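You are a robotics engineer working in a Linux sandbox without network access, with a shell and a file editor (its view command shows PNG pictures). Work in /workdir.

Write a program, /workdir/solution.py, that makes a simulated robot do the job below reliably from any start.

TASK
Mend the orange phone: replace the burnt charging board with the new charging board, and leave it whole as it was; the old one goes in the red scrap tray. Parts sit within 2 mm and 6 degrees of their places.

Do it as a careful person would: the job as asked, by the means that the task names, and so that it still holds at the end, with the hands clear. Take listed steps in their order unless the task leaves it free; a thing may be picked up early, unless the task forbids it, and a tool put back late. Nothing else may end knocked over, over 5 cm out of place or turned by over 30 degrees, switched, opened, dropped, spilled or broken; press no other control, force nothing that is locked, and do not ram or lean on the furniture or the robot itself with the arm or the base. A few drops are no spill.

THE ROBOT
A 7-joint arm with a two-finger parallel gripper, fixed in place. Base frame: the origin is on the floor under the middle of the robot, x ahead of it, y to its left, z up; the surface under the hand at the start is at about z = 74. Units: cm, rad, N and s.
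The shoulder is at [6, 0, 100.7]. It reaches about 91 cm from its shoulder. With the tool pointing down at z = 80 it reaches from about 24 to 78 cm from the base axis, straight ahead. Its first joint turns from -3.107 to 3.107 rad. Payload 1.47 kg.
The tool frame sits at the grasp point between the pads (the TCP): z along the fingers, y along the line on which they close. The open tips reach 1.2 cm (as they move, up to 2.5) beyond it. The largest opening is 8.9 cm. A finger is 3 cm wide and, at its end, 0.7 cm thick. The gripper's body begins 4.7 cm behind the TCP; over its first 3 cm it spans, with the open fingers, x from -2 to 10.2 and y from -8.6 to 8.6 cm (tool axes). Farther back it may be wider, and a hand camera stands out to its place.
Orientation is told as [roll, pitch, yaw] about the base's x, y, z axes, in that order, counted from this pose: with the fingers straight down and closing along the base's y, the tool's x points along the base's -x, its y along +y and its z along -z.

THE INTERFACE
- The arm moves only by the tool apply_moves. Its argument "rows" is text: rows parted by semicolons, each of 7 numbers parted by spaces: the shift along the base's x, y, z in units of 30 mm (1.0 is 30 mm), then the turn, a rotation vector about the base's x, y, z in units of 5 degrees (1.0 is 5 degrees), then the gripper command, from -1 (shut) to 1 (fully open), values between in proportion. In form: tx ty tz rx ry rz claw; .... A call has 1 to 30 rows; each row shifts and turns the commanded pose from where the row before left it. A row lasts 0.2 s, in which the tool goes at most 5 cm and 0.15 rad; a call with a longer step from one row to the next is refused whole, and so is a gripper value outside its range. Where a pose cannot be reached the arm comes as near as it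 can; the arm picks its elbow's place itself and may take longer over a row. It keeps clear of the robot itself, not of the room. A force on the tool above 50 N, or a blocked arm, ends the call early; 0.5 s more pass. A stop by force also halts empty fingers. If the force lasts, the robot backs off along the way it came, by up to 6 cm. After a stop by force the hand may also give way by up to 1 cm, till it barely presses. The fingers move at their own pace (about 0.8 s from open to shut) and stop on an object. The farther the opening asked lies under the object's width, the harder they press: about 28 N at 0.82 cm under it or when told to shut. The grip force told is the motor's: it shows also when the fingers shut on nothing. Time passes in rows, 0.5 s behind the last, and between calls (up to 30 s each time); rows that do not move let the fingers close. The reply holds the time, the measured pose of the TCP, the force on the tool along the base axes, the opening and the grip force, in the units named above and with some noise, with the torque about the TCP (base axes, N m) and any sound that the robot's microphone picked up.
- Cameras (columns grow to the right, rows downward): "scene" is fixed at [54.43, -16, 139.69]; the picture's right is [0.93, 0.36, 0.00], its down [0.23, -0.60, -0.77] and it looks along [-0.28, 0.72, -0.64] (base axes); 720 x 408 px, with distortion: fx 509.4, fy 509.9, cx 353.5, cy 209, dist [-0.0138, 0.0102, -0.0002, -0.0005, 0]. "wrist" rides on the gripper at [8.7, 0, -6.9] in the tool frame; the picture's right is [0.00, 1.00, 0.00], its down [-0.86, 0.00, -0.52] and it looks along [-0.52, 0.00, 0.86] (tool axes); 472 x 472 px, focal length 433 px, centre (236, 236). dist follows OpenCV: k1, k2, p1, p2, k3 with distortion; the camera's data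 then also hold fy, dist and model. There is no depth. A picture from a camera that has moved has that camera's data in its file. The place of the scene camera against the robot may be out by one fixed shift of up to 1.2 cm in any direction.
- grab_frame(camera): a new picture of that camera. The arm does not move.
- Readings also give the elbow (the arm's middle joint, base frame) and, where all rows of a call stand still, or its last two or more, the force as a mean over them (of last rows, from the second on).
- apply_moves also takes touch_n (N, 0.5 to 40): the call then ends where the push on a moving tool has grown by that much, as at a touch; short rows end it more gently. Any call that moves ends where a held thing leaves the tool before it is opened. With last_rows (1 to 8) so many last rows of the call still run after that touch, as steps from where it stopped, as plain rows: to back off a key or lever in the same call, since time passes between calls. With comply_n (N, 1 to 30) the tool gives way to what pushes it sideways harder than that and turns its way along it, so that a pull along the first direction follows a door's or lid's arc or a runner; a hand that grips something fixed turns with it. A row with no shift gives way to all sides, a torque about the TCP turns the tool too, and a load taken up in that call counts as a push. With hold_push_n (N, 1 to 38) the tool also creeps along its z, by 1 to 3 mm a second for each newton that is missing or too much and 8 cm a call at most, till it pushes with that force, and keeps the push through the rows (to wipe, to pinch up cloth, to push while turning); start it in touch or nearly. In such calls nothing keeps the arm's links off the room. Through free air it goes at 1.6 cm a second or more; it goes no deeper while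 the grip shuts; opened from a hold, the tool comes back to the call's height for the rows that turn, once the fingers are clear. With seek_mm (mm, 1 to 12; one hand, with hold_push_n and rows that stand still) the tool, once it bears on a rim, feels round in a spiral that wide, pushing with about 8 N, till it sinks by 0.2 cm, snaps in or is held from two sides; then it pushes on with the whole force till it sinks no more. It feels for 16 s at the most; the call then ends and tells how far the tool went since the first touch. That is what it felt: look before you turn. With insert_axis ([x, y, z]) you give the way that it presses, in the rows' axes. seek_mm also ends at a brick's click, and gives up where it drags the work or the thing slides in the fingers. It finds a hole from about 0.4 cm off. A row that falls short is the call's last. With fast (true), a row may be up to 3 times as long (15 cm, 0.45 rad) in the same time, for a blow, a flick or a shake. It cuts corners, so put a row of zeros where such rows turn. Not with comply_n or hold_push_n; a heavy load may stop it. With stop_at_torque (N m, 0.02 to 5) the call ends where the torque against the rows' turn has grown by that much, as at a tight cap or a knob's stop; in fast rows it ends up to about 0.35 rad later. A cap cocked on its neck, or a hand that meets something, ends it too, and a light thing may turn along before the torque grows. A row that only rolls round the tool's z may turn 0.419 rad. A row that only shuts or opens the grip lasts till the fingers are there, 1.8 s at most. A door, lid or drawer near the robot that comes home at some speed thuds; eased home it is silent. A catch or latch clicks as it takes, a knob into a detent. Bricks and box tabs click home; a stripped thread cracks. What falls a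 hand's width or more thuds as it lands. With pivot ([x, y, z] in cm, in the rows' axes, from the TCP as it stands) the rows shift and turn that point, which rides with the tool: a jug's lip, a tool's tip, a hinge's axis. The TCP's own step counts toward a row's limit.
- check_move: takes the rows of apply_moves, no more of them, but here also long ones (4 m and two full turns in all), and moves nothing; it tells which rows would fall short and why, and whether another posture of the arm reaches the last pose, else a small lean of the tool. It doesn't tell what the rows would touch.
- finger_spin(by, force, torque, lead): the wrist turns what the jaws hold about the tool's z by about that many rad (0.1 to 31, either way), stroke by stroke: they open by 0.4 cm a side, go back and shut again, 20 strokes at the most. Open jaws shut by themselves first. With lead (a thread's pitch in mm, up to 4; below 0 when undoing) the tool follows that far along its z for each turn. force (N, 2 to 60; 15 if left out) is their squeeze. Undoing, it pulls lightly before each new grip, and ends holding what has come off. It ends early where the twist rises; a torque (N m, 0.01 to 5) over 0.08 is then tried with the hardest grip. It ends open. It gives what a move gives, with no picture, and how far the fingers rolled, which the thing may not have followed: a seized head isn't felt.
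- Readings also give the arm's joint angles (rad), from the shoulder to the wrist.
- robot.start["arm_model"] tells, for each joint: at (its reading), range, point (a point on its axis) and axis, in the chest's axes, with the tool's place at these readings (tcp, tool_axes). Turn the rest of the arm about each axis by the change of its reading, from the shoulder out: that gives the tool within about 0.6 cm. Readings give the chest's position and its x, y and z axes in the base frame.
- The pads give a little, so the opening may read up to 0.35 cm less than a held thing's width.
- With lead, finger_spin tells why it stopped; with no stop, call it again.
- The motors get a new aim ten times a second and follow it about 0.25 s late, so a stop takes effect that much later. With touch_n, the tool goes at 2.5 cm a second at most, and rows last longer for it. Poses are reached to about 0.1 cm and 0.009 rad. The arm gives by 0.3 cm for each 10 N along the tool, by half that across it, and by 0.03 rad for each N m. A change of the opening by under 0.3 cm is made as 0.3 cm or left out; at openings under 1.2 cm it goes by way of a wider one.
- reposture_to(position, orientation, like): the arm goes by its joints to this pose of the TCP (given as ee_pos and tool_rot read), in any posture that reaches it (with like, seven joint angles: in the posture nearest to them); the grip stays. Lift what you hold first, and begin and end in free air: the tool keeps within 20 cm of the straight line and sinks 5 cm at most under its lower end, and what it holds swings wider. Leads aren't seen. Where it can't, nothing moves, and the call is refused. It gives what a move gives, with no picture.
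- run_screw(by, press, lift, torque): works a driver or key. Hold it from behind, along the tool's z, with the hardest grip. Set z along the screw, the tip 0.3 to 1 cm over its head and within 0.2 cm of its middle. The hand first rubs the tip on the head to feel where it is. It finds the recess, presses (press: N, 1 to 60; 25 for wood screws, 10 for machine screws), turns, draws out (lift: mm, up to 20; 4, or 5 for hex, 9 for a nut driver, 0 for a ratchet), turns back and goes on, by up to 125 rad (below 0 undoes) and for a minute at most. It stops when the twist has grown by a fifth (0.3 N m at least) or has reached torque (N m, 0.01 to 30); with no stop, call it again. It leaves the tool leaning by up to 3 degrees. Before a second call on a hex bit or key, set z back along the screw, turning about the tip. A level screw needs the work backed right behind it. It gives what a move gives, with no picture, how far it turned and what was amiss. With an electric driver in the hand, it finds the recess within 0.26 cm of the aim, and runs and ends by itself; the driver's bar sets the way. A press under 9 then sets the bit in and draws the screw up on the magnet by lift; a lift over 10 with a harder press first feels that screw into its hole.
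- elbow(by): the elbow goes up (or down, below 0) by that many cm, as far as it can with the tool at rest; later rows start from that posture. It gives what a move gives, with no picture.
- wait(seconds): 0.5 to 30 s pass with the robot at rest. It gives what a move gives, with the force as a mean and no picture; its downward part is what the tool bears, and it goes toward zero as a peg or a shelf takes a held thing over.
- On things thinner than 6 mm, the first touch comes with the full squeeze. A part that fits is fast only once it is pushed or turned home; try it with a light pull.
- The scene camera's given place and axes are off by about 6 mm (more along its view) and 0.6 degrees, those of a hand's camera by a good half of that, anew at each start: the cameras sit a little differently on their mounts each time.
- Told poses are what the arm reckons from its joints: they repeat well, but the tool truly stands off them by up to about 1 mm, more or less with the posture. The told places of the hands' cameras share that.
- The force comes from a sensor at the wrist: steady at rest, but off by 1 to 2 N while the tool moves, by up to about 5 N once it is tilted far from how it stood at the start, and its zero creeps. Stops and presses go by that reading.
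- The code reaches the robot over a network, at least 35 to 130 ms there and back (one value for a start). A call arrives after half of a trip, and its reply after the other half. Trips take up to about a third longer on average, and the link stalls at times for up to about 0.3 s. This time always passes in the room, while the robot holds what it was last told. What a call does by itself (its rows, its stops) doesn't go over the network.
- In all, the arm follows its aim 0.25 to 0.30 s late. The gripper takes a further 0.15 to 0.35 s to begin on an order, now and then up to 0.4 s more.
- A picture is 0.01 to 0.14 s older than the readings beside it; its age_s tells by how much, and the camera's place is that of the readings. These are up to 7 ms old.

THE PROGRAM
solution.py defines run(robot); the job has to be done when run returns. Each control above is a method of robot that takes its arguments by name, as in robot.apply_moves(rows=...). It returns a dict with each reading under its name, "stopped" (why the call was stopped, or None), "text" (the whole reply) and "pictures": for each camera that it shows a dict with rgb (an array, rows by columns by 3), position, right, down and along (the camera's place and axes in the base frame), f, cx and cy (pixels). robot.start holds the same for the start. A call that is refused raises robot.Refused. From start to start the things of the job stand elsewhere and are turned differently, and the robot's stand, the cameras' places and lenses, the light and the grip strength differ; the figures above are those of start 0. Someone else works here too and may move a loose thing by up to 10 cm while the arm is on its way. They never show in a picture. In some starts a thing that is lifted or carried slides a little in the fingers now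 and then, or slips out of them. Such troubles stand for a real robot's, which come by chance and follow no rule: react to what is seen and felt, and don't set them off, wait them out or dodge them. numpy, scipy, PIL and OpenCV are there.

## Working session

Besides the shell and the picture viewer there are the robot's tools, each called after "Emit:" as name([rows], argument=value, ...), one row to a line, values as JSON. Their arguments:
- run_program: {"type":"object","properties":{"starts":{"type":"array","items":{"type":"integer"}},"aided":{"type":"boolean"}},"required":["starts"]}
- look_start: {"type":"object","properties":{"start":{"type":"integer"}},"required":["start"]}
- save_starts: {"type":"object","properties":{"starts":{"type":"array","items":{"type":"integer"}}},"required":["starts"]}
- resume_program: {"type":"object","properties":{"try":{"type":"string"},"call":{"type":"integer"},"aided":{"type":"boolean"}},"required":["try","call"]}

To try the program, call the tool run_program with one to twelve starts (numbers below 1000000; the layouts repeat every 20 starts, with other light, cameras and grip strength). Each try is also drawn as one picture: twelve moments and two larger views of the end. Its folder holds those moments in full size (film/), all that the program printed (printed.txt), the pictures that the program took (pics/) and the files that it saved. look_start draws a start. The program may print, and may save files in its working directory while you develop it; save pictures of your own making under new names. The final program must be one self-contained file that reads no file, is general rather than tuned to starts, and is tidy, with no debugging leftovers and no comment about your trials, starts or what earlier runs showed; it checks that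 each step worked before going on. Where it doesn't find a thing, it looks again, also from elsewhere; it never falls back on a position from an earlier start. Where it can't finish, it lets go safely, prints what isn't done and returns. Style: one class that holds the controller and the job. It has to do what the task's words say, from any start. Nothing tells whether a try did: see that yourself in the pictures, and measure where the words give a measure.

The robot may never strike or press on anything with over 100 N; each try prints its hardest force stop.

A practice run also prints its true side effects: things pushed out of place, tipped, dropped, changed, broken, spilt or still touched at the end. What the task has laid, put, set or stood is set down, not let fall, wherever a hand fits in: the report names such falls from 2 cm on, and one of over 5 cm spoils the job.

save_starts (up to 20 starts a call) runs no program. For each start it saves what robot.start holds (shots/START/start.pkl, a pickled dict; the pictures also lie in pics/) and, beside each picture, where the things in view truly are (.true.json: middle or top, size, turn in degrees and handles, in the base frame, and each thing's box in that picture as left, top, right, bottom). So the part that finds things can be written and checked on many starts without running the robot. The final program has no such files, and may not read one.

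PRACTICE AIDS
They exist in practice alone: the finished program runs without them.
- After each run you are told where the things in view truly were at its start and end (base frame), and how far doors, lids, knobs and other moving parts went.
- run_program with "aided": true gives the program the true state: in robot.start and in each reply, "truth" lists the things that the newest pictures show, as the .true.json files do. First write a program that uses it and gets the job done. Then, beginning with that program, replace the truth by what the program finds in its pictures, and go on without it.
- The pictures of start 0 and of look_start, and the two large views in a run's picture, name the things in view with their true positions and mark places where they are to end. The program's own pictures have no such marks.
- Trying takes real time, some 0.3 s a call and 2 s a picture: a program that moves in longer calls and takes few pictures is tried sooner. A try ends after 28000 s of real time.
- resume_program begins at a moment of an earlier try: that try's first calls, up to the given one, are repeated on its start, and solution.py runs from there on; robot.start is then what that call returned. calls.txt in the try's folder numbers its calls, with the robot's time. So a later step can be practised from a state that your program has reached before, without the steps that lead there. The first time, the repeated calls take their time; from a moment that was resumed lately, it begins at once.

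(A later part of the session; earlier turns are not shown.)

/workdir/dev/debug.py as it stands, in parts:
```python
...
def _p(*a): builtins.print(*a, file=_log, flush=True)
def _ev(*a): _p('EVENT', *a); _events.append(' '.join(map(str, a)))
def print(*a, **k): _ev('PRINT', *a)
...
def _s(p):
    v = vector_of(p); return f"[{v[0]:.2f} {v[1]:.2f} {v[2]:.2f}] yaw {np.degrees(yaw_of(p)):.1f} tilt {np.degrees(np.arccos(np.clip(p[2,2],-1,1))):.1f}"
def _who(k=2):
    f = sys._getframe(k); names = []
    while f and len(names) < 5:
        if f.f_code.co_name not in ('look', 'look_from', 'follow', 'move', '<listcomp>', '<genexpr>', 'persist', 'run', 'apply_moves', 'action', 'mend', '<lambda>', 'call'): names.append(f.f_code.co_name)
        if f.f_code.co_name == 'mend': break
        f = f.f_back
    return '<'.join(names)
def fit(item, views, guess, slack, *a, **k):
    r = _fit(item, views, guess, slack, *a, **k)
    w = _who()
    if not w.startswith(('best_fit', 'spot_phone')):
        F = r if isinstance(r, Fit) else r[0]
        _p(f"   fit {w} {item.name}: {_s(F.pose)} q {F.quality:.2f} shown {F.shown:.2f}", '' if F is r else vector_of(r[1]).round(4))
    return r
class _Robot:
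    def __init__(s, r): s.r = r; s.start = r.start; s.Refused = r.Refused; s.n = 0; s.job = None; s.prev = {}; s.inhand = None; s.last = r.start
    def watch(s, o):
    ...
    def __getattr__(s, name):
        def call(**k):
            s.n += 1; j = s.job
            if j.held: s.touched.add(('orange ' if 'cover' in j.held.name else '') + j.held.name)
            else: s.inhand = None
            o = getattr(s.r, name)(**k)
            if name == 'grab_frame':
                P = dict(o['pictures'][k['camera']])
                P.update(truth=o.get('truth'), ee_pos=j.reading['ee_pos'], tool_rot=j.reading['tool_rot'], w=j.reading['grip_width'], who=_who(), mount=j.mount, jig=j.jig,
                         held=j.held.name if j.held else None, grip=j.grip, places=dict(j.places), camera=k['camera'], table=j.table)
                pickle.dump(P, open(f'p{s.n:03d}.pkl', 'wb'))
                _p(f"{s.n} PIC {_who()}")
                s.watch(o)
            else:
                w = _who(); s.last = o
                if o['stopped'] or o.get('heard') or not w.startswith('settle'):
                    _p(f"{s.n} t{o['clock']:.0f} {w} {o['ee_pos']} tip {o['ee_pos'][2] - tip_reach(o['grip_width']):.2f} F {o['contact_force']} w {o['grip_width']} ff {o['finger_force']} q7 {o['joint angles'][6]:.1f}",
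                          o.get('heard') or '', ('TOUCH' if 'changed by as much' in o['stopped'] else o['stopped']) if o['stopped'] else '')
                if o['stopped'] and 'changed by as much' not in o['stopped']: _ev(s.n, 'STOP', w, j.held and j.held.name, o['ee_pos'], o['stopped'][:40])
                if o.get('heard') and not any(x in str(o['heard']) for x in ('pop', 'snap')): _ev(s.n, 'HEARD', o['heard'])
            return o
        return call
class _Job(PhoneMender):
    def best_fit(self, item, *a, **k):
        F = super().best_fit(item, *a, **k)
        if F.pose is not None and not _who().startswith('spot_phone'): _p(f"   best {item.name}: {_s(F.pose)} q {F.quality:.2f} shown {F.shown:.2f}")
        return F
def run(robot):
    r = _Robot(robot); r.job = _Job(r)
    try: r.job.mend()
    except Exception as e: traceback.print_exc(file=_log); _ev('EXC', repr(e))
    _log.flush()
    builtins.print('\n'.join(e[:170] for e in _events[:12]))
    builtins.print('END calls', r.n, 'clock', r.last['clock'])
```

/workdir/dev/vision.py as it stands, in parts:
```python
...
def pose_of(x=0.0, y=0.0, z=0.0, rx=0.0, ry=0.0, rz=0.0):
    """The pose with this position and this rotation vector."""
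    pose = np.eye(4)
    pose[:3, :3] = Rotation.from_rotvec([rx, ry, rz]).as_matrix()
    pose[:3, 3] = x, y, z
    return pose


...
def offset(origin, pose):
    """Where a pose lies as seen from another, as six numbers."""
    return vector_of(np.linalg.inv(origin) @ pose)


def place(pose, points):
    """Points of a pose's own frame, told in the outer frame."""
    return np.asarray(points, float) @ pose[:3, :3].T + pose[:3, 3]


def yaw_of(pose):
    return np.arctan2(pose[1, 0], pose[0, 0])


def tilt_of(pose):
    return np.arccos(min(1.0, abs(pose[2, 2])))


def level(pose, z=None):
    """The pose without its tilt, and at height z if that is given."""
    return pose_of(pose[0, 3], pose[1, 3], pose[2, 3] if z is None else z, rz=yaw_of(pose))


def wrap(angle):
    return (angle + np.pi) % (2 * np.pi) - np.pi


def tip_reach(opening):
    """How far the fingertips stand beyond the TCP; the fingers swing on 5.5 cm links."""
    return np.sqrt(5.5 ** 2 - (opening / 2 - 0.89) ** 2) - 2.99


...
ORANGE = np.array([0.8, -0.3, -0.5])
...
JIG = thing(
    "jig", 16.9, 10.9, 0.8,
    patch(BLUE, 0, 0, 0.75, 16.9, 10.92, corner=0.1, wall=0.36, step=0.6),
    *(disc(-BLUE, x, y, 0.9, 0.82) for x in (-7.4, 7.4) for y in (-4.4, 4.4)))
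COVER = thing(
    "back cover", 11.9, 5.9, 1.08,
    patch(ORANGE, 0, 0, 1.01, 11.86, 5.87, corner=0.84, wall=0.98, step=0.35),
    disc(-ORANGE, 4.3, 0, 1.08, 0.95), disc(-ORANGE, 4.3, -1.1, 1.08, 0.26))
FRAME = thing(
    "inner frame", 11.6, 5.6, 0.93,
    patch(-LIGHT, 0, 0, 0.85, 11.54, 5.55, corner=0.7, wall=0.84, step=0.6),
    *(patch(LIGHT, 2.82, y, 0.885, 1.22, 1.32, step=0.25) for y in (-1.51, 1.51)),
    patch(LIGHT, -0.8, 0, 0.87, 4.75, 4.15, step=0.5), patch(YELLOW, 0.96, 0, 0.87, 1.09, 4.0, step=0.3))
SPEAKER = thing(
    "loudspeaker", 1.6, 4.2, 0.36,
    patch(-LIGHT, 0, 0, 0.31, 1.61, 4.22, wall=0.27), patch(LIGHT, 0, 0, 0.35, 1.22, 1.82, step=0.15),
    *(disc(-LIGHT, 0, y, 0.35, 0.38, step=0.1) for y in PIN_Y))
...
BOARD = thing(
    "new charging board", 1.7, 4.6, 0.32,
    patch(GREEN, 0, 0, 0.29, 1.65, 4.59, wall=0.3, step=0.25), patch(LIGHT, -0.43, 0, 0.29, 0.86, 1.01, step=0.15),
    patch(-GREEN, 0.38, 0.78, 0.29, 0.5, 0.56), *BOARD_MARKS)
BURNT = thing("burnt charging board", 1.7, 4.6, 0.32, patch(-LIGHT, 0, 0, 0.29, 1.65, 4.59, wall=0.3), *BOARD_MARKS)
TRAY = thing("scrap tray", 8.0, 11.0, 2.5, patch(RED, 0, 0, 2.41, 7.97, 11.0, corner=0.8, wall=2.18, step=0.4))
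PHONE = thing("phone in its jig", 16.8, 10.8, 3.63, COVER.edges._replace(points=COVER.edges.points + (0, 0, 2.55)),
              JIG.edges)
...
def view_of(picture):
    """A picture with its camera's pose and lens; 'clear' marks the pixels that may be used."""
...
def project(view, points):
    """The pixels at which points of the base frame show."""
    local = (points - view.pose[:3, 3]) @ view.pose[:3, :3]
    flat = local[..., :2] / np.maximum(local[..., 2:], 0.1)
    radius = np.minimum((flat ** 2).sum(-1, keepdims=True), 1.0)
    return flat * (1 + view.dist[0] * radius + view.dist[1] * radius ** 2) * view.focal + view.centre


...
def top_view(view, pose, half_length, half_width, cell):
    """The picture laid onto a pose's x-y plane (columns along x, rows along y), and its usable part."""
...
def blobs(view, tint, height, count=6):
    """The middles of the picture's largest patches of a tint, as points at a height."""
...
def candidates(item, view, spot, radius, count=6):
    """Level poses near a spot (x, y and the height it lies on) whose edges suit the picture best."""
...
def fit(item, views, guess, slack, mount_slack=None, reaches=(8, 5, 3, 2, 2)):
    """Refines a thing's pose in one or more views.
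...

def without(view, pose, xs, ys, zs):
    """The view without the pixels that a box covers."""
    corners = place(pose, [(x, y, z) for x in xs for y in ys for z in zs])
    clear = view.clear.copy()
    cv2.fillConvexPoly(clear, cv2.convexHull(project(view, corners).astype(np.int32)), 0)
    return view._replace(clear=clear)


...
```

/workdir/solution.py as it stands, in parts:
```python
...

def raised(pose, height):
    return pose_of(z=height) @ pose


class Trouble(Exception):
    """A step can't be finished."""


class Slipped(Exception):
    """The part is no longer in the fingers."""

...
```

```bash
cd /workdir && cat > dev/job.py <<'E'


# ---------------------------------------------------------------- the job

# Heights over the table.
TRAY_FLOOR = 0.4
REST_TOP = 1.1
PIN_TOP = 3.3
CARRY_HEIGHT = 4.4
EMPTY_HEIGHT = 5.5

# Where a part sits in the jig's frame, how much wider than the part the fingers come down,
# and the height of the fingertips over its underside in the grip.
Handling = namedtuple("Handling", "seat margin bite")
HANDLING = {
    COVER.name: Handling(pose_of(0, 0, 2.55), 1.6, 0.15),
    FRAME.name: Handling(pose_of(0, 0, 2.55), 1.4, 0.13),
    SPEAKER.name: Handling(pose_of(-4.6, 0, 2.97), 1.0, -0.08),
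    BURNT.name: Handling(pose_of(-4.6, 0, 2.65), 0.8, -0.06),
    BOARD.name: Handling(pose_of(-4.6, 0, 2.65), 0.8, -0.06),
}
SMALL_PARTS = (SPEAKER, BURNT, BOARD)

# Where the search for the tray and for the new board begins, in the jig's frame.
FIRST_LOOKS = {TRAY.name: pose_of(2, 24), BOARD.name: pose_of(-4, -13, REST_TOP)}
# Further places to look from (x, y, yaw), counted from where a search begins.
LOOKOUTS = ((0, 0, 0), (0, 0, 1.3), (0, 0, -1.3), (-10, 0, 0), (0, 13, 0), (0, -13, 0), (-10, 13, 0), (-10, -13, 0),
            (-4, 26, 0), (-4, -26, 0), (-4, 39, 0), (-4, -39, 0))
PIN_SEARCH = ((0, 0), (-0.1, 0), (0.1, 0), (0, 0.1), (0, -0.1), (-0.2, 0), (0.2, 0))

WIDE = 8.9
SQUEEZE = 0.9
FEELING = 3.5
PRESS_LIMIT = 40
FLAT = (1, 1, 0.02, 0, 0, 0.2)
LOOSE = (1, 1, 1, 0.3, 0.3, 0.2)
MOUNT_SLACK = (0.5, 0.5, 0.5, 0.01, 0.01, 0.01)
FAR_REACHES = (24, 16, 10, 6, 4, 2, 2)
GOOD = 0.5

# A way to grip a part: the hand's pose, the width between the pads, the hand's turn against
# the part, and whether the part can go into the phone in this grip.
Grasp = namedtuple("Grasp", "pose width turn square")


class Trouble(Exception):
    """A step can't be finished."""


class Slipped(Exception):
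    """The part is no longer in the fingers."""


class PhoneMender:
    """Moves the arm and does the job. The hand's frame is at the TCP, x towards its camera and z up."""

    def __init__(self, robot):
        self.robot = robot
        self.reading = robot.start
        self.aim = self.hand()
        self.opening = WIDE
        self.mount = np.eye(4)
        self.table = 74.0
        self.jig = None
        self.places = {}
        self.held = None
        self.grip = None

    # ------------------------------------------------------------ arm

    def hand(self):
        pose = pose_of(*self.reading["ee_pos"])
        pose[:3, :3] = Rotation.from_euler("xyz", self.reading["tool_rot"]).as_matrix() * (-1, -1, 1)
        return pose

    def wrist_angle(self, goal):
        """The last joint's angle at a pose, not yet brought into one turn."""
        swing = wrap(np.arctan2(goal[1, 3], goal[0, 3]) - np.arctan2(self.aim[1, 3], self.aim[0, 3]))
        return self.reading["joint angles"][6] + swing - wrap(yaw_of(goal) - yaw_of(self.aim))

    def awkwardness(self, pose):
        """Zero where the wrist can take a pose and the hand stays clear of the leaflet behind the jig."""
        outline = place(np.linalg.inv(self.jig) @ pose, [(10.2, 0, 5), (0, 8.6, 5), (0, -8.6, 5)])
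        near_leaflet = (outline[:, 0] - 8.5 - 0.5 * outline[:, 2]).max()
        return 100 * max(0, abs(wrap(self.wrist_angle(pose))) - 2.85) + max(0, near_leaflet)

    def facing(self, pose):
        """The pose, or the same turned half round if that is less awkward."""
        return min((pose, pose @ pose_of(rz=np.pi)), key=self.awkwardness)

    def path_to(self, goal, step):
        """Poses along the straight way to a goal; the hand turns the way round that the wrist allows."""
        start = self.aim
        wrist = self.wrist_angle(goal)
        turn = wrap(yaw_of(goal) - yaw_of(start)) + wrist - wrap(wrist)
        lean = offset(level(start), start)[3:], offset(level(goal), goal)[3:]
        shift = goal[:3, 3] - start[:3, 3]
        swing = abs(turn) + np.linalg.norm(lean[1] - lean[0])
        count = int(np.ceil(max(np.linalg.norm(shift) / step, swing / 0.13, 1)))
        return [pose_of(*(start[:3, 3] + share * shift), rz=yaw_of(start) + share * turn)
                @ pose_of(0, 0, 0, *(lean[0] + share * (lean[1] - lean[0])))
                for share in np.arange(1, count + 1) / count]

    def follow(self, path, touch=None):
        """Runs through poses, a row for each. Tells whether the move was stopped."""
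        for first in range(0, len(path), 30):
            poses = [self.aim] + path[first:first + 30]
            rows = []
            for before, after in zip(poses, poses[1:]):
                turn = Rotation.from_matrix(after[:3, :3] @ before[:3, :3].T).as_rotvec(degrees=True)
                row = (*(after[:3, 3] - before[:3, 3]) / 3, *turn / 5, 2 * self.opening / WIDE - 1)
                rows.append(" ".join(f"{value:.5f}" for value in row))
            self.reading = self.robot.apply_moves(rows=";".join(rows), **({"touch_n": touch} if touch else {}))
            self.aim = self.nearest_on(poses) if self.reading["stopped"] else poses[-1]
            if self.held and self.reading["grip_width"] < self.opening + SQUEEZE / 2:
                raise Slipped
            if self.reading["stopped"]:
                return True
        return False

    def nearest_on(self, poses):
        """The pose on a path at which the hand has stopped."""
        hand = self.hand()
        steps = [before @ pose_of(*share * offset(before, after))
                 for before, after in zip(poses, poses[1:]) for share in np.linspace(0, 1, 11)]
        return min(steps, key=lambda pose: np.linalg.norm(offset(pose, hand) * (1, 1, 1, 10, 10, 10)))

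    def move(self, goal, step=3.0, touch=None):
        return self.follow(self.path_to(goal, step), touch)

    def set_fingers(self, opening):
        self.opening = opening
        self.follow([self.aim])

    def lowest(self, pose):
        """The height of the lowest corner of the fingers, or of what they hold, with the hand at a pose."""
        side = self.opening / 2 + 1
        corners = box(pose, (-1.5, 1.5), (-side, side), [-tip_reach(self.opening + SQUEEZE if self.held else 2)])
        if self.held:
            x, y = self.held.length / 2, self.held.width / 2
            corners = np.r_[corners, box(pose @ self.grip, (-x, x), (-y, y), [0])]
        return corners[:, 2].min()

    def overhead(self, pose):
        """The pose, raised where need be to pass over the phone and all that lies about it."""
        return raised(pose, max(0, self.table + (CARRY_HEIGHT if self.held else EMPTY_HEIGHT) - self.lowest(pose)))

    def travel(self, goal):
        """Goes to a pose, or to the place overhead if the pose is down among the things."""
        for corner in (self.overhead(self.aim), self.overhead(goal)):
            if np.abs(offset(self.aim, corner)).max() > 0.01 and self.move(corner, 2.0 if self.held else 3.0):
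                raise Trouble("the arm was stopped on its way: " + self.reading["stopped"])

    def descend(self, goal, touch=3.0):
        """Goes down to a pose, slowly at the end. Tells whether it touched something on the way."""
        if self.aim[2, 3] - goal[2, 3] > 1.3 and self.move(raised(goal, 0.9), 0.3, touch + 1):
            return True
        return self.move(goal, 0.1, touch)

    def settle(self, goal, sideways, height=0.1):
        """Comes down on a pose close by, again and again, till the joints' play leaves the hand right on it."""
        if np.abs(offset(self.aim, goal)).max() > 0.001:
            self.move(goal)
        limits = np.array([sideways, sideways, height, 0.009, 0.009, 0.009])
        for _ in range(12):
            miss = offset(self.hand(), goal)
            if (np.abs(miss) <= limits).all() or self.reading["contact_force"][2] > 2:
                break
            gain = np.where(np.abs(miss) > (0.15, 0.15, 0.15, 0.012, 0.012, 0.012), 0.8, 0.4)
            better = self.aim @ pose_of(*gain * miss)
            self.follow([raised(better, 0.3), better])
        self.aim = goal

    def feel_height(self, top):
        """Lowers the fingertips onto a level face that is expected at a pose, and tells its height."""
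        self.opening = FEELING
        goal = raised(top, tip_reach(FEELING))
        self.travel(goal)
        if not self.descend(raised(goal, -0.5), touch=2):
            raise Trouble("the phone can't be felt where it was seen")
        return self.reading["ee_pos"][2] - tip_reach(self.reading["grip_width"])

    def press(self):
        """Pushes down step by step, giving way sideways, till clips snap or the push is of no use."""
        start, height = self.aim, self.reading["ee_pos"][2]
        for _ in range(20):
            force = np.array(self.reading["contact_force"])
            snapped = "snap" in str(self.reading.get("heard"))
            if snapped or force[2] > PRESS_LIMIT or self.reading["ee_pos"][2] < height - 0.4:
                break
            self.move(pose_of(*(0.04 * force[:2]), -0.15) @ self.aim)
        self.move(pose_of(*self.reading["ee_pos"], rz=yaw_of(start)))

    # ------------------------------------------------------------ eyes

    def look(self):
        view = view_of(self.robot.grab_frame(camera="wrist")["pictures"]["wrist"])
        return without_fingers(view._replace(pose=view.pose @ self.mount), self.hand(), self.reading["grip_width"])

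    def look_from(self, pose):
        self.opening = WIDE
        self.travel(pose)
        return self.look()

    def spot_phone(self, view):
        """The jig's pose if the picture shows the orange phone in it, else None."""
        fits = []
        for spot in blobs(view, ORANGE, self.table + PHONE.height):
            if np.hypot(*spot[:2]) < 85:
                cover = search(COVER, view, [spot - (0, 0, COVER.height)], 4, FLAT)[0]
                fits.append(fit(PHONE, [view], level(cover.pose, self.table), (0.5, 0.5, 0.5, 0, 0, 0.05)))
        best = max(fits, key=lambda found: found.quality, default=None)
        return level(best.pose, self.table) if best and best.quality >= GOOD else None

    def phone_views(self, home):
        """Pictures that may show the phone: the scene's, then both cameras' with the arm swung about."""
        yield view_of(self.robot.start["pictures"]["scene"])
        for swing in (0, 0.3, 0.6, -0.3, -0.6, -0.9):
            yield self.look_from(self.aim if swing is None else pose_of(rz=swing) @ home)
            yield view_of(self.robot.grab_frame(camera="scene")["pictures"]["scene"])

    def survey(self):
        """Finds the jig, the table's height and the hand camera's error on its mount."""
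        home = raised(self.aim, max(0, self.table + 31 - self.aim[2, 3]))
        self.travel(home)
        for view in self.phone_views(home):
            jig = self.spot_phone(view)
            if jig is None:
                continue
            self.travel(level(jig @ pose_of(-2), home[2, 3]))
            jig = self.spot_phone(self.look_from(jig @ pose_of(0, 0, 22)))
            if jig is not None and self.measure_jig(jig):
                return
            self.travel(level(self.aim, home[2, 3]))
        raise Trouble("the orange phone can't be found")

    def measure_jig(self, jig):
        views = [self.look_from(jig @ pose_of(x, y, z, rz=yaw))
                 for x, y, z, yaw in ((4, 0, 20, 0), (0, 5, 15, 1.3), (0, -5, 15, -1.3), (-3, 0, 12, 0))]
        self.table = self.feel_height(raised(jig, PHONE.height)) - PHONE.height
        found, mount = fit(PHONE, views, level(jig, self.table), FLAT, MOUNT_SLACK, FAR_REACHES)
        if found.quality < GOOD:
            return False
        self.jig, self.mount = level(found.pose, self.table), self.mount @ mount
        self.places = {part.name: self.seat(part) for part in (COVER, FRAME, SPEAKER, BURNT)}
        return True

    def seat(self, part):
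        return self.jig @ HANDLING[part.name].seat

    def sightings(self, item):
        """Where a thing may be: where it was last, then whatever looks like it from further up."""
        if item.name in self.places:
            yield self.places[item.name]
        last = self.places.get(item.name, self.jig @ FIRST_LOOKS.get(item.name, np.eye(4)))
        centre = pose_of(*last[:2, 3], self.table, rz=yaw_of(self.jig))
        heights = (0,) if item is TRAY else (0.2, 1.3, 2.7)
        for x, y, yaw in LOOKOUTS:
            over = self.facing(centre @ pose_of(x, y, 17, rz=yaw)) @ pose_of(2)
            if not 30 < np.hypot(*over[:2, 3]) < 74:
                continue
            view = self.look_from(over)
            spots = [np.r_[place(over, (-3, 0, 0))[:2], self.table + height] for height in heights]
            for found in search(item, view, spots, 11, LOOSE)[:2]:
                if found.quality >= 0.4:
                    turned = item is SPEAKER and abs(offset(last, found.pose)[5]) > np.pi / 2
                    yield found.pose @ pose_of(rz=np.pi * turned)

    def measure(self, item, guess):
        """A thing's pose from close views of where it is guessed to be, or None if it isn't there."""
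        over = self.facing(raised(level(guess), item.height + 7.5))
        side = np.sign(wrap(self.wrist_angle(over)))
        views = [self.look_from(over @ pose_of(rz=side))]
        for yaw in (0, 1.7 * side):
            views.append(self.look_from(over @ pose_of(rz=yaw)))
            found = fit(item, views, guess, LOOSE, reaches=(12, 8, 5, 3, 2, 2))
            if found.quality >= GOOD:
                break
        rivals = [other for other in SMALL_PARTS if item in SMALL_PARTS and other is not item]
        if found.quality < GOOD or any(likeness(other, views, found.pose) > found.quality for other in rivals):
            return None
        if tilt_of(found.pose) > 0.06:
            return found.pose
        floors = [self.table + height for height in (0, TRAY_FLOOR, JIG.height, REST_TOP)]
        floors += [] if item is TRAY else [self.seat(item)[2, 3]]
        floor = min(floors, key=lambda height: abs(height - found.pose[2, 3]))
        return level(found.pose, floor if abs(floor - found.pose[2, 3]) < 0.12 else None)

    def locate(self, item):
        for guess in self.sightings(item):
            pose = self.measure(item, guess)
            if pose is not None:
                self.places[item.name] = pose
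                return pose
        raise Trouble(f"the {item.name} can't be found")

    def free_spot(self, part, yaw=0.0):
        """The bare piece of table nearest to a part's seat with room for it and the fingers."""
        cell, half = 0.25, 16
        room = np.array([part.width + HANDLING[part.name].margin + 3, max(part.length, 3) + 2])
        for side in (10, -10):
            plane = self.jig @ pose_of(-6, side, rz=yaw)
            taken = clutter(self.look_from(self.jig @ pose_of(0, side, 27)), plane, half, cell)
            rows, columns = np.nonzero(cv2.dilate(taken, np.ones((room / cell).astype(int)), borderValue=1) == 0)
            spots = place(plane, np.c_[columns * cell - half, rows * cell - half, np.zeros(len(rows))])
            depth = place(np.linalg.inv(self.jig), spots)[:, 0]
            spots = spots[(depth <= -1) & (depth >= -16)]
            if len(spots):
                nearest = np.argmin(np.linalg.norm(spots - self.seat(part)[:3, 3], axis=1))
                return pose_of(*spots[nearest], rz=yaw_of(plane))
        raise Trouble(f"there is no room to lay down the {part.name}")

    def check_grip(self):
        """Measures how the held part lies in the hand. Tells whether it is still gripped deep and level."""
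        view, expected = self.look(), self.hand() @ self.grip
        found = max((fit(self.held, [view], expected, (0.5, 0.1, 0.5, 0, 0.1, 0.03), reaches=reaches)
                     for reaches in (FAR_REACHES, FAR_REACHES[3:])), key=lambda found: found.quality)
        if found.quality < GOOD:
            return False
        change = offset(expected, found.pose)
        steady = abs(change[2]) < 0.2 and abs(change[4]) < 0.06
        if steady:
            found = fit(self.held, [view], expected, (0.3, 0.1, 0.02, 0, 0, 0.02), reaches=FAR_REACHES[2:])
        self.grip = np.linalg.inv(self.hand()) @ found.pose
        return steady

    # ------------------------------------------------------------ handling

    def grasps(self, part, lying, bite):
        """The ways to grip a part as it lies, the best first. The hand leans only as far as it has to."""
        ranked = []
        for turn in (0, np.pi, np.pi / 2, -np.pi / 2):
            length, width = (part.length, part.width) if turn in (0, np.pi) else (part.width, part.length)
            for shift in np.array([0, -1, 1]) * (length / 4 + 0.6):
                pose = lying @ pose_of(rz=turn) @ pose_of(shift)
                lean = np.arcsin(pose[2, 1])
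                pose = pose_of(*pose[:3, 3], rz=np.arctan2(-pose[0, 1], pose[1, 1])) @ pose_of(rx=lean)
                pose = pose @ pose_of(z=bite + tip_reach(width))
                awkward = self.awkwardness(pose)
                if width < WIDE - 2 and abs(lean) < 0.5 and awkward < 0.5:
                    square = turn == 0 and shift == 0 and tilt_of(lying) < 0.06
                    ranked.append((10 * abs(lean) + 0.3 * abs(shift) - square, Grasp(pose, width, turn, square)))
        return [grasp for _, grasp in sorted(ranked, key=lambda pair: pair[0])]

    def straddle(self, part, lying, grasp):
        """Brings the open fingers down on both sides of a part. Tells whether they got low enough."""
        self.opening = grasp.width + HANDLING[part.name].margin
        slope = abs((grasp.pose[:3, 2] @ lying[:3, :2])).max()
        hover = grasp.pose @ pose_of(z=part.height + 0.3 + 1.5 * slope)
        self.travel(hover)
        if self.descend(hover):
            return False
        self.settle(hover, 0.1)
        goal = grasp.pose
        if self.descend(goal):
            short = offset(goal, self.hand())[2]
            if short > 0.55 * part.height + slope:
                return False
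            goal = goal @ pose_of(z=short + tip_reach(grasp.width) - tip_reach(self.opening) - 0.06)
        self.settle(goal, 0.08, 0.05)
        return True

    def pick(self, part, lying, square=False):
        """Grips and lifts a part. If it is wanted square and can't be had so, it is first laid on the table."""
        on_ribs = part in SMALL_PARTS and abs(lying[2, 3] - self.table - REST_TOP) < 0.01
        bite = HANDLING[part.name].bite - 0.12 * on_ribs
        blocked = 0
        for _ in range(12):
            grasps = self.grasps(part, lying, bite)[blocked:]
            if not grasps:
                break
            grasp = grasps[0]
            spot = self.free_spot(part, -grasp.turn / 2) if square and not grasp.square else None
            if not self.straddle(part, lying, grasp):
                blocked += 1
                self.withdraw()
                continue
            self.set_fingers(grasp.width - SQUEEZE)
            excess = self.reading["grip_width"] - grasp.width
            if abs(excess) > 0.2:
                bite += 0.06 * np.sign(excess)
                self.release(part, grasp.width)
            else:
                self.held, self.grip = part, np.linalg.inv(self.hand()) @ lying
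                self.lift()
                if spot is None:
                    return lying
                self.set_down(spot)
                bite, blocked = HANDLING[part.name].bite, 0
            lying = self.locate(part)
        raise Trouble(f"the {part.name} can't be gripped")

    def lift(self):
        """Draws the held part out of its seat, slowly, and up to the height at which it is carried."""
        self.move(self.overhead(self.aim @ pose_of(z=1)), 0.3)
        for _ in range(5):
            if self.reading["contact_force"][2] > -6:
                return
            self.move(raised(self.aim, 0.2))
        raise Trouble(f"the {self.held.name} doesn't come off")

    def withdraw(self):
        self.move(self.overhead(self.aim @ pose_of(z=1)), 1.0)

    def release(self, part, width):
        self.held = None
        self.set_fingers(width + HANDLING[part.name].margin)
        self.withdraw()

    def let_go(self):
        """Opens the fingers where the held part rests, and notes where that is."""
        self.places[self.held.name] = self.hand() @ self.grip
        self.release(self.held, self.opening + SQUEEZE)

    def set_down(self, *spots):
        """Lays the held part on the first of these spots that bears it at the right height."""
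        for spot in spots:
            goal = level(spot @ np.linalg.inv(level(self.grip)))
            goal = raised(goal, spot[2, 3] - self.lowest(goal))
            self.travel(goal)
            touched = self.descend(raised(goal, -0.5))
            if touched and (self.hand()[2, 3] < goal[2, 3] + 1.0 or spot is spots[-1]):
                return self.let_go()
        raise Trouble(f"nothing bears the {self.held.name}")

    def line_up(self, pose):
        """Brings the held part exactly to a pose just above its seat. Tells whether the grip allows that."""
        self.travel(pose @ np.linalg.inv(self.grip))
        if not self.check_grip():
            return False
        goal = level(pose @ np.linalg.inv(self.grip))
        self.travel(goal)
        if self.descend(goal):
            return False
        self.settle(goal, 0.03)
        return True

    # ------------------------------------------------------------ steps
    # Each step looks at its part and tells whether it is where it belongs; if not, it takes it there.

    def take_out(self, part):
        lying = self.places[part.name]
        if lying[2, 3] < self.table + JIG.height and self.locate(part)[2, 3] < self.table + 0.15:
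            return True
        spot = self.free_spot(part)
        self.pick(part, self.locate(part))
        self.set_down(spot @ level(self.grip, 0) @ pose_of(*-self.grip[:2, 3]))
        return False

    def scrap(self, part):
        tray = self.facing(level(self.locate(TRAY), self.table + TRAY_FLOOR))
        x, y, z = offset(tray, self.locate(part))[:3]
        if abs(x) < TRAY.length / 2 - 0.5 and abs(y) < TRAY.width / 2 - 0.5 and z < 1.5:
            return True
        spare = self.free_spot(part)
        self.pick(part, self.places[part.name])
        self.set_down(tray @ pose_of(rz=yaw_of(self.grip)), spare)
        return False

    def sits(self, part, lying, gap):
        """Tells whether a part lies in its seat, or no more than a gap above it."""
        miss = np.abs(offset(self.seat(part), lying))
        return (miss < (0.2, 0.2, gap, 0.07, 0.07, 0.08)).all()

    def put_on_pins(self, part):
        lying, seat = self.locate(part), self.seat(part)
        if self.sits(part, lying, 0.15):
            return True
        source = self.pick(part, lying, square=True)
        hover = self.table + PIN_TOP + 0.3 - seat[2, 3]
        for x, y in PIN_SEARCH:
            if not self.line_up(seat @ pose_of(x, y, hover)):
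                break
            self.descend(raised(self.aim, -hover - 0.15), touch=2)
            if (self.hand() @ self.grip)[2, 3] < self.table + PIN_TOP - 0.17:
                self.let_go()
                return False
        self.set_down(source)
        return False

    def clip_on(self, part):
        lying, seat = self.locate(part), self.seat(part)
        if self.sits(part, lying, 0.35):
            top = raised(seat, part.height)
            proud = self.feel_height(top) - top[2, 3]
            if proud > 0.08:
                self.press()
            return proud <= 0.08
        source = self.pick(part, lying, square=True)
        if self.line_up(raised(seat, 1.3)):
            self.descend(raised(self.aim, -1.5), touch=5)
            if (self.hand() @ self.grip)[2, 3] < seat[2, 3] + 0.4:
                self.press()
                self.let_go()
                return False
        self.set_down(source)
        return False

    def persist(self, step, part):
        for _ in range(8):
            try:
                if step(part):
                    return
            except Slipped:
                self.let_go()
        raise Trouble(f"the {part.name} doesn't get to its place")

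    def stand_clear(self):
        """Sets down whatever is still held, right where the hand is, and lifts the hand away."""
        try:
            if self.held:
                self.descend(raised(self.aim, self.table - 0.3 - self.lowest(self.aim)))
        except Slipped:
            pass
        if self.held:
            self.let_go()
        self.move(raised(self.aim, max(1, self.table + 18 - self.aim[2, 3])))

    def mend(self):
        steps = [(self.take_out, COVER), (self.take_out, FRAME), (self.take_out, SPEAKER), (self.scrap, BURNT),
                 (self.put_on_pins, BOARD), (self.put_on_pins, SPEAKER), (self.clip_on, FRAME), (self.clip_on, COVER)]
        try:
            self.survey()
            while steps:
                self.persist(*steps[0])
                steps.pop(0)
        except (Trouble, self.robot.Refused) as trouble:
            print(f"Stopped: {trouble}.")
            print("Not done:", "; ".join(f"{step.__name__.replace('_', ' ')}: {part.name}" for step, part in steps))
        self.stand_clear()


def run(robot):
    PhoneMender(robot).mend()
E
python3 - <<'E'
s=open('dev/vision.py').read()
s=s.replace('''def wrap(angle):''','''def raised(pose, height):
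    return pose_of(z=height) @ pose


def box(pose, xs, ys, zs):
    """The corners of a box in a pose's own frame, told in the outer frame."""
    return place(pose, [(x, y, z) for x in xs for y in ys for z in zs])


def wrap(angle):''')
a=s.index('def without(view')
s=s[:a]+'''def search(item, view, spots, radius, slack):
    """The fits of a thing near some spots, the best first and one for each place."""
    fits = [fit(item, [view], guess, slack) for spot in spots for guess in candidates(item, view, spot, radius)]
    distinct = []
    for found in sorted(fits, key=lambda found: -found.quality):
        pixel = project(view, found.pose[:3, 3])
        if all(np.linalg.norm(pixel - project(view, other.pose[:3, 3])) > 15 for other in distinct):
            distinct.append(found)
    return distinct


def likeness(item, views, pose):
    """How well a thing suits the views at about this pose, either way round."""
    return max(fit(item, views, pose @ pose_of(rz=yaw), (0.1, 0.1, 0.1, 0, 0, 0.02), reaches=(3, 2)).quality
               for yaw in (0, np.pi))


def clutter(view, plane, half, cell):
    """A map of a square of the table: 1 where it can't be seen or something lies on it, else 0."""
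    image, clear = top_view(view, plane, half, half, cell)
    colour = np.log(image + 10)
    shade = colour.mean(2)
    hue = colour - shade[..., None]
    coloured = np.linalg.norm(hue - np.median(hue[clear], axis=0), axis=2) > 0.25
    edged = np.hypot(*np.gradient(cv2.GaussianBlur(shade, (0, 0), 0.7))) > 0.09
    return (~clear | coloured | edged).astype(np.uint8)


def without_fingers(view, hand, opening):
    """The view without the pixels that the fingers cover."""
    tip = -tip_reach(opening)
    clear = view.clear.copy()
    for side in (-1, 1):
        for thickness, end in ((0.85, tip - 0.05), (1.6, tip + 1.8)):
            corners = box(hand, (-1.6, 1.6), side * (opening / 2 + np.array([-0.08, thickness])), (end, tip + 6))
            cv2.fillConvexPoly(clear, cv2.convexHull(project(view, corners).astype(np.int32)), 0)
    return view._replace(clear=clear)
'''
open('dev/vision.py','w').write(s)
d=open('dev/debug.py').read()
d=d.replace("('best_fit', 'spot_phone')","('search', 'spot_phone', 'likeness')")
a=d.index('class _Job'); b=d.index('def run(robot)')
d=d[:a]+'''_search, _likeness = search, likeness
def search(item, *a, **k):
    R = _search(item, *a, **k)
    if not _who().startswith('spot_phone'):
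        for F in R[:3]: _p(f"   search {item.name}: {_s(F.pose)} q {F.quality:.2f} shown {F.shown:.2f}")
    return R
def likeness(item, *a):
    q = _likeness(item, *a); _p(f"      rival {item.name} {q:.2f}"); return q
class _Job(PhoneMender):
    drops = 0
    def follow(self, path, touch=None):
        if self.held and self.drops < _MAXDROPS and sys._getframe(2).f_code.co_name == 'travel' and np.linalg.norm(path[-1][:2, 3] - self.aim[:2, 3]) > 3 \\
                and any(p in self.held.name for p in _DROPPARTS) and _rng.random() < _PDROP:
            self.drops += 1
            path = self.path_to(path[-1], 1.2); k = int(_rng.integers(len(path)))
            if k > 24: super().follow(path[:k - 20]); path = path[k - 20:]; k = 20
            path = ([self.aim] + path + [path[-1]] * 3)[:k + 3]
            self.robot.open_from = (k, 2 * (self.opening + 2.2) / WIDE - 1)
            super().follow(path)
            _ev(self.robot.n, 'INJECT', self.held.name, offset(self.jig, self.aim)[:2].round(1))
            self.set_fingers(self.opening)
            _ev('not dropped?')
        return super().follow(path, touch)
    def locate(self, item):
        if item.name in self.places and self.places[item.name][2, 3] < self.table + 0.3 and _rng.random() < _PMOVE:
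            a = _rng.uniform(0, 6.28); r = _rng.uniform(1, 10)
            self.places[item.name] = pose_of(r * np.cos(a), r * np.sin(a)) @ self.places[item.name]; _ev('FAKEMOVE', item.name, round(r, 1))
        pose = super().locate(item)
        for t in self.robot.truth:
            if item.name in t['name'] and 'centre' in t:
                c = place(pose, (0, 0, item.height / 2)); err = c - t['centre']; dy = np.degrees(wrap(2 * (yaw_of(pose) - np.radians(t['yaw'] + 90))) / 2)
                _p(f"   LOCATED {item.name} rel {offset(self.jig, pose)[:3].round(2)} {_s(pose)} err {err.round(2)} dyaw {dy:.1f} true tilt {t.get('tilt')}")
                if np.abs(err).max() > 0.35: _ev(self.robot.n, 'MISLOCATED', item.name, err.round(2))
                if (t.get('tilt') or 0) > 3: _ev(self.robot.n, 'TILTED', item.name, t['tilt'], offset(self.jig, pose)[:3].round(1))
        return pose
'''+d[b:]
d=d.replace("s.last = r.start","s.last = r.start; s.open_from = None; s.truth = []")
d=d.replace("            o = getattr(s.r, name)(**k)\n","""            if s.open_from:
                rows = k['rows'].split(';'); i, claw = s.open_from; s.open_from = None
                k['rows'] = ';'.join(r if n < i else ' '.join(r.split()[:6] + [str(claw)]) for n, r in enumerate(rows))
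            o = getattr(s.r, name)(**k)
""")
d=d.replace("                s.watch(o)\n","                s.watch(o); s.truth = o.get('truth') or []\n")
d=d.replace("    r = _Robot(robot); r.job = _Job(r)\n","    global _rng\n    _rng = np.random.default_rng(int(np.asarray(robot.start['pictures']['scene']['rgb']).sum()) + _SEED)\n    r = _Robot(robot); r.job = _Job(r); r.watch(robot.start)\n")
d=d.replace("_events[:12]","_events[:24]")
open('dev/debug.py','w').write(d)
E
cat > dev/build.sh <<'E'
#!/bin/sh
# build.sh [dbg [pdrop maxdrops parts pmove seed]]
cd /workdir
if [ "$1" = dbg ]; then cat dev/vision.py dev/job.py dev/debug.py > solution.py
echo "_PDROP, _MAXDROPS, _DROPPARTS, _PMOVE, _SEED = ${2:-0}, ${3:-0}, '${4:-e,o}'.split(','), ${5:-0}, ${6:-0}" >> solution.py
else cat dev/vision.py dev/job.py > solution.py; fi
python3 -c "import ast;ast.parse(open('solution.py').read())" && wc -l solution.py
E
dev/build.sh dbg; python3 -m pyflakes solution.py 2>&1 | head
```

```text
998 solution.py
python3.13: No module named pyflakes
```

```bash
cd /workdir && python3 - <<'E'
j=open('dev/job.py').read()
def rep(a,b):
    global j
    assert j.count(a)==1,a
    j=j.replace(a,b)
rep("self.look_from(self.aim if swing is None else pose_of(rz=swing) @ home)","self.look_from(pose_of(rz=swing) @ home)")
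rep("self.set_down(spot @ level(self.grip, 0) @ pose_of(*-self.grip[:2, 3]))","self.set_down(spot)")
rep("""                self.set_down(spot)
                bite""","""                self.set_down(spot @ pose_of(rz=grasp.turn))
                bite""")
rep("self.set_down(tray @ pose_of(rz=yaw_of(self.grip)), spare)","self.set_down(tray, spare)")
rep('''"""Lays the held part on the first of these spots that bears it at the right height."""''','''"""Lays the held part on the first of these spots that is free, with the hand turned as the spot is."""''')
rep("goal = level(spot @ np.linalg.inv(level(self.grip)))","goal = level(spot) @ pose_of(*-self.grip[:2, 3])")
rep("""        self.opening = WIDE
        self.travel(pose)
""","""        self.travel(self.aim)
        self.opening = WIDE
        self.travel(pose)
""")
rep("""        if not self.descend(raised(goal, -0.5), touch=2):
""","""        if not (self.move(raised(goal, 0.7), 0.3, 3) or self.move(raised(goal, -1), 0.1, 2)):
""")
open('dev/job.py','w').write(j)
E
dev/build.sh dbg
```

```text
999 solution.py
```

Emit:
run_program(starts=[6,14], aided=true)

```text
start 6: the program ran to its end; ended at 421 s after 270 calls; force stops 0; side effects: none; picture: runs/020_start6/film.png
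truly, at the start (base frame, cm): new charging board middle [44.4, -6.9, 75.3], turned -1.0 degrees; inner frame middle [47.0, 9.0, 77.0], turned -90.0 degrees; orange back cover middle [47.0, 9.0, 77.1], turned -90.0 degrees; mend scrap top [51.5, 36.0, 74.4], turned -87.0 degrees; red scrap tray middle [51.5, 36.0, 75.2], turned -87.0 degrees; phone leaflet middle [65.1, 1.0, 87.3], turned -91.0 degrees
truly, at the end (base frame, cm): inner frame middle [47.0, 9.0, 77.0], turned -90.0 degrees; orange back cover middle [47.0, 9.0, 77.1], turned -90.0 degrees; burnt charging board middle [51.5, 36.1, 74.6], turned 93.0 degrees; mend scrap top [51.5, 36.0, 74.4], turned -87.0 degrees; phone leaflet middle [65.1, 1.0, 87.3], turned -91.0 degrees; ribbed parts rest middle [44.3, -12.9, 74.5], turned -91.0 degrees; red scrap tray middle [51.5, 36.0, 75.2], turned -87.0 degrees

END calls 270 clock 420.8

start 14: the program ran to its end; ended at 565 s after 385 calls; force stops 0; side effects: none; picture: runs/020_start14/film.png
truly, at the start (base frame, cm): new charging board middle [43.3, 30.8, 75.3], turned 57.0 degrees; orange back cover middle [33.9, 39.6, 77.1], turned -45.0 degrees; mend scrap top [18.0, 61.9, 74.4], turned -42.0 degrees; red scrap tray middle [18.0, 61.9, 75.2], turned -42.0 degrees; phone leaflet middle [46.5, 58.2, 87.3], turned -48.0 degrees; ribbed parts rest middle [48.4, 27.6, 74.5], turned -33.0 degrees
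truly, at the end (base frame, cm): inner frame middle [33.9, 39.6, 77.0], turned -45.0 degrees; orange back cover middle [33.9, 39.6, 77.1], turned -45.0 degrees; phone leaflet middle [46.5, 58.2, 87.3], turned -48.0 degrees; ribbed parts rest middle [48.4, 27.6, 74.5], turned -33.0 degrees
140 STOP set_fingers<pick<scrap None [30.81, 36.41, 79.47] stopped in row 1: the held thing left th
END calls 385 clock 565.3
```

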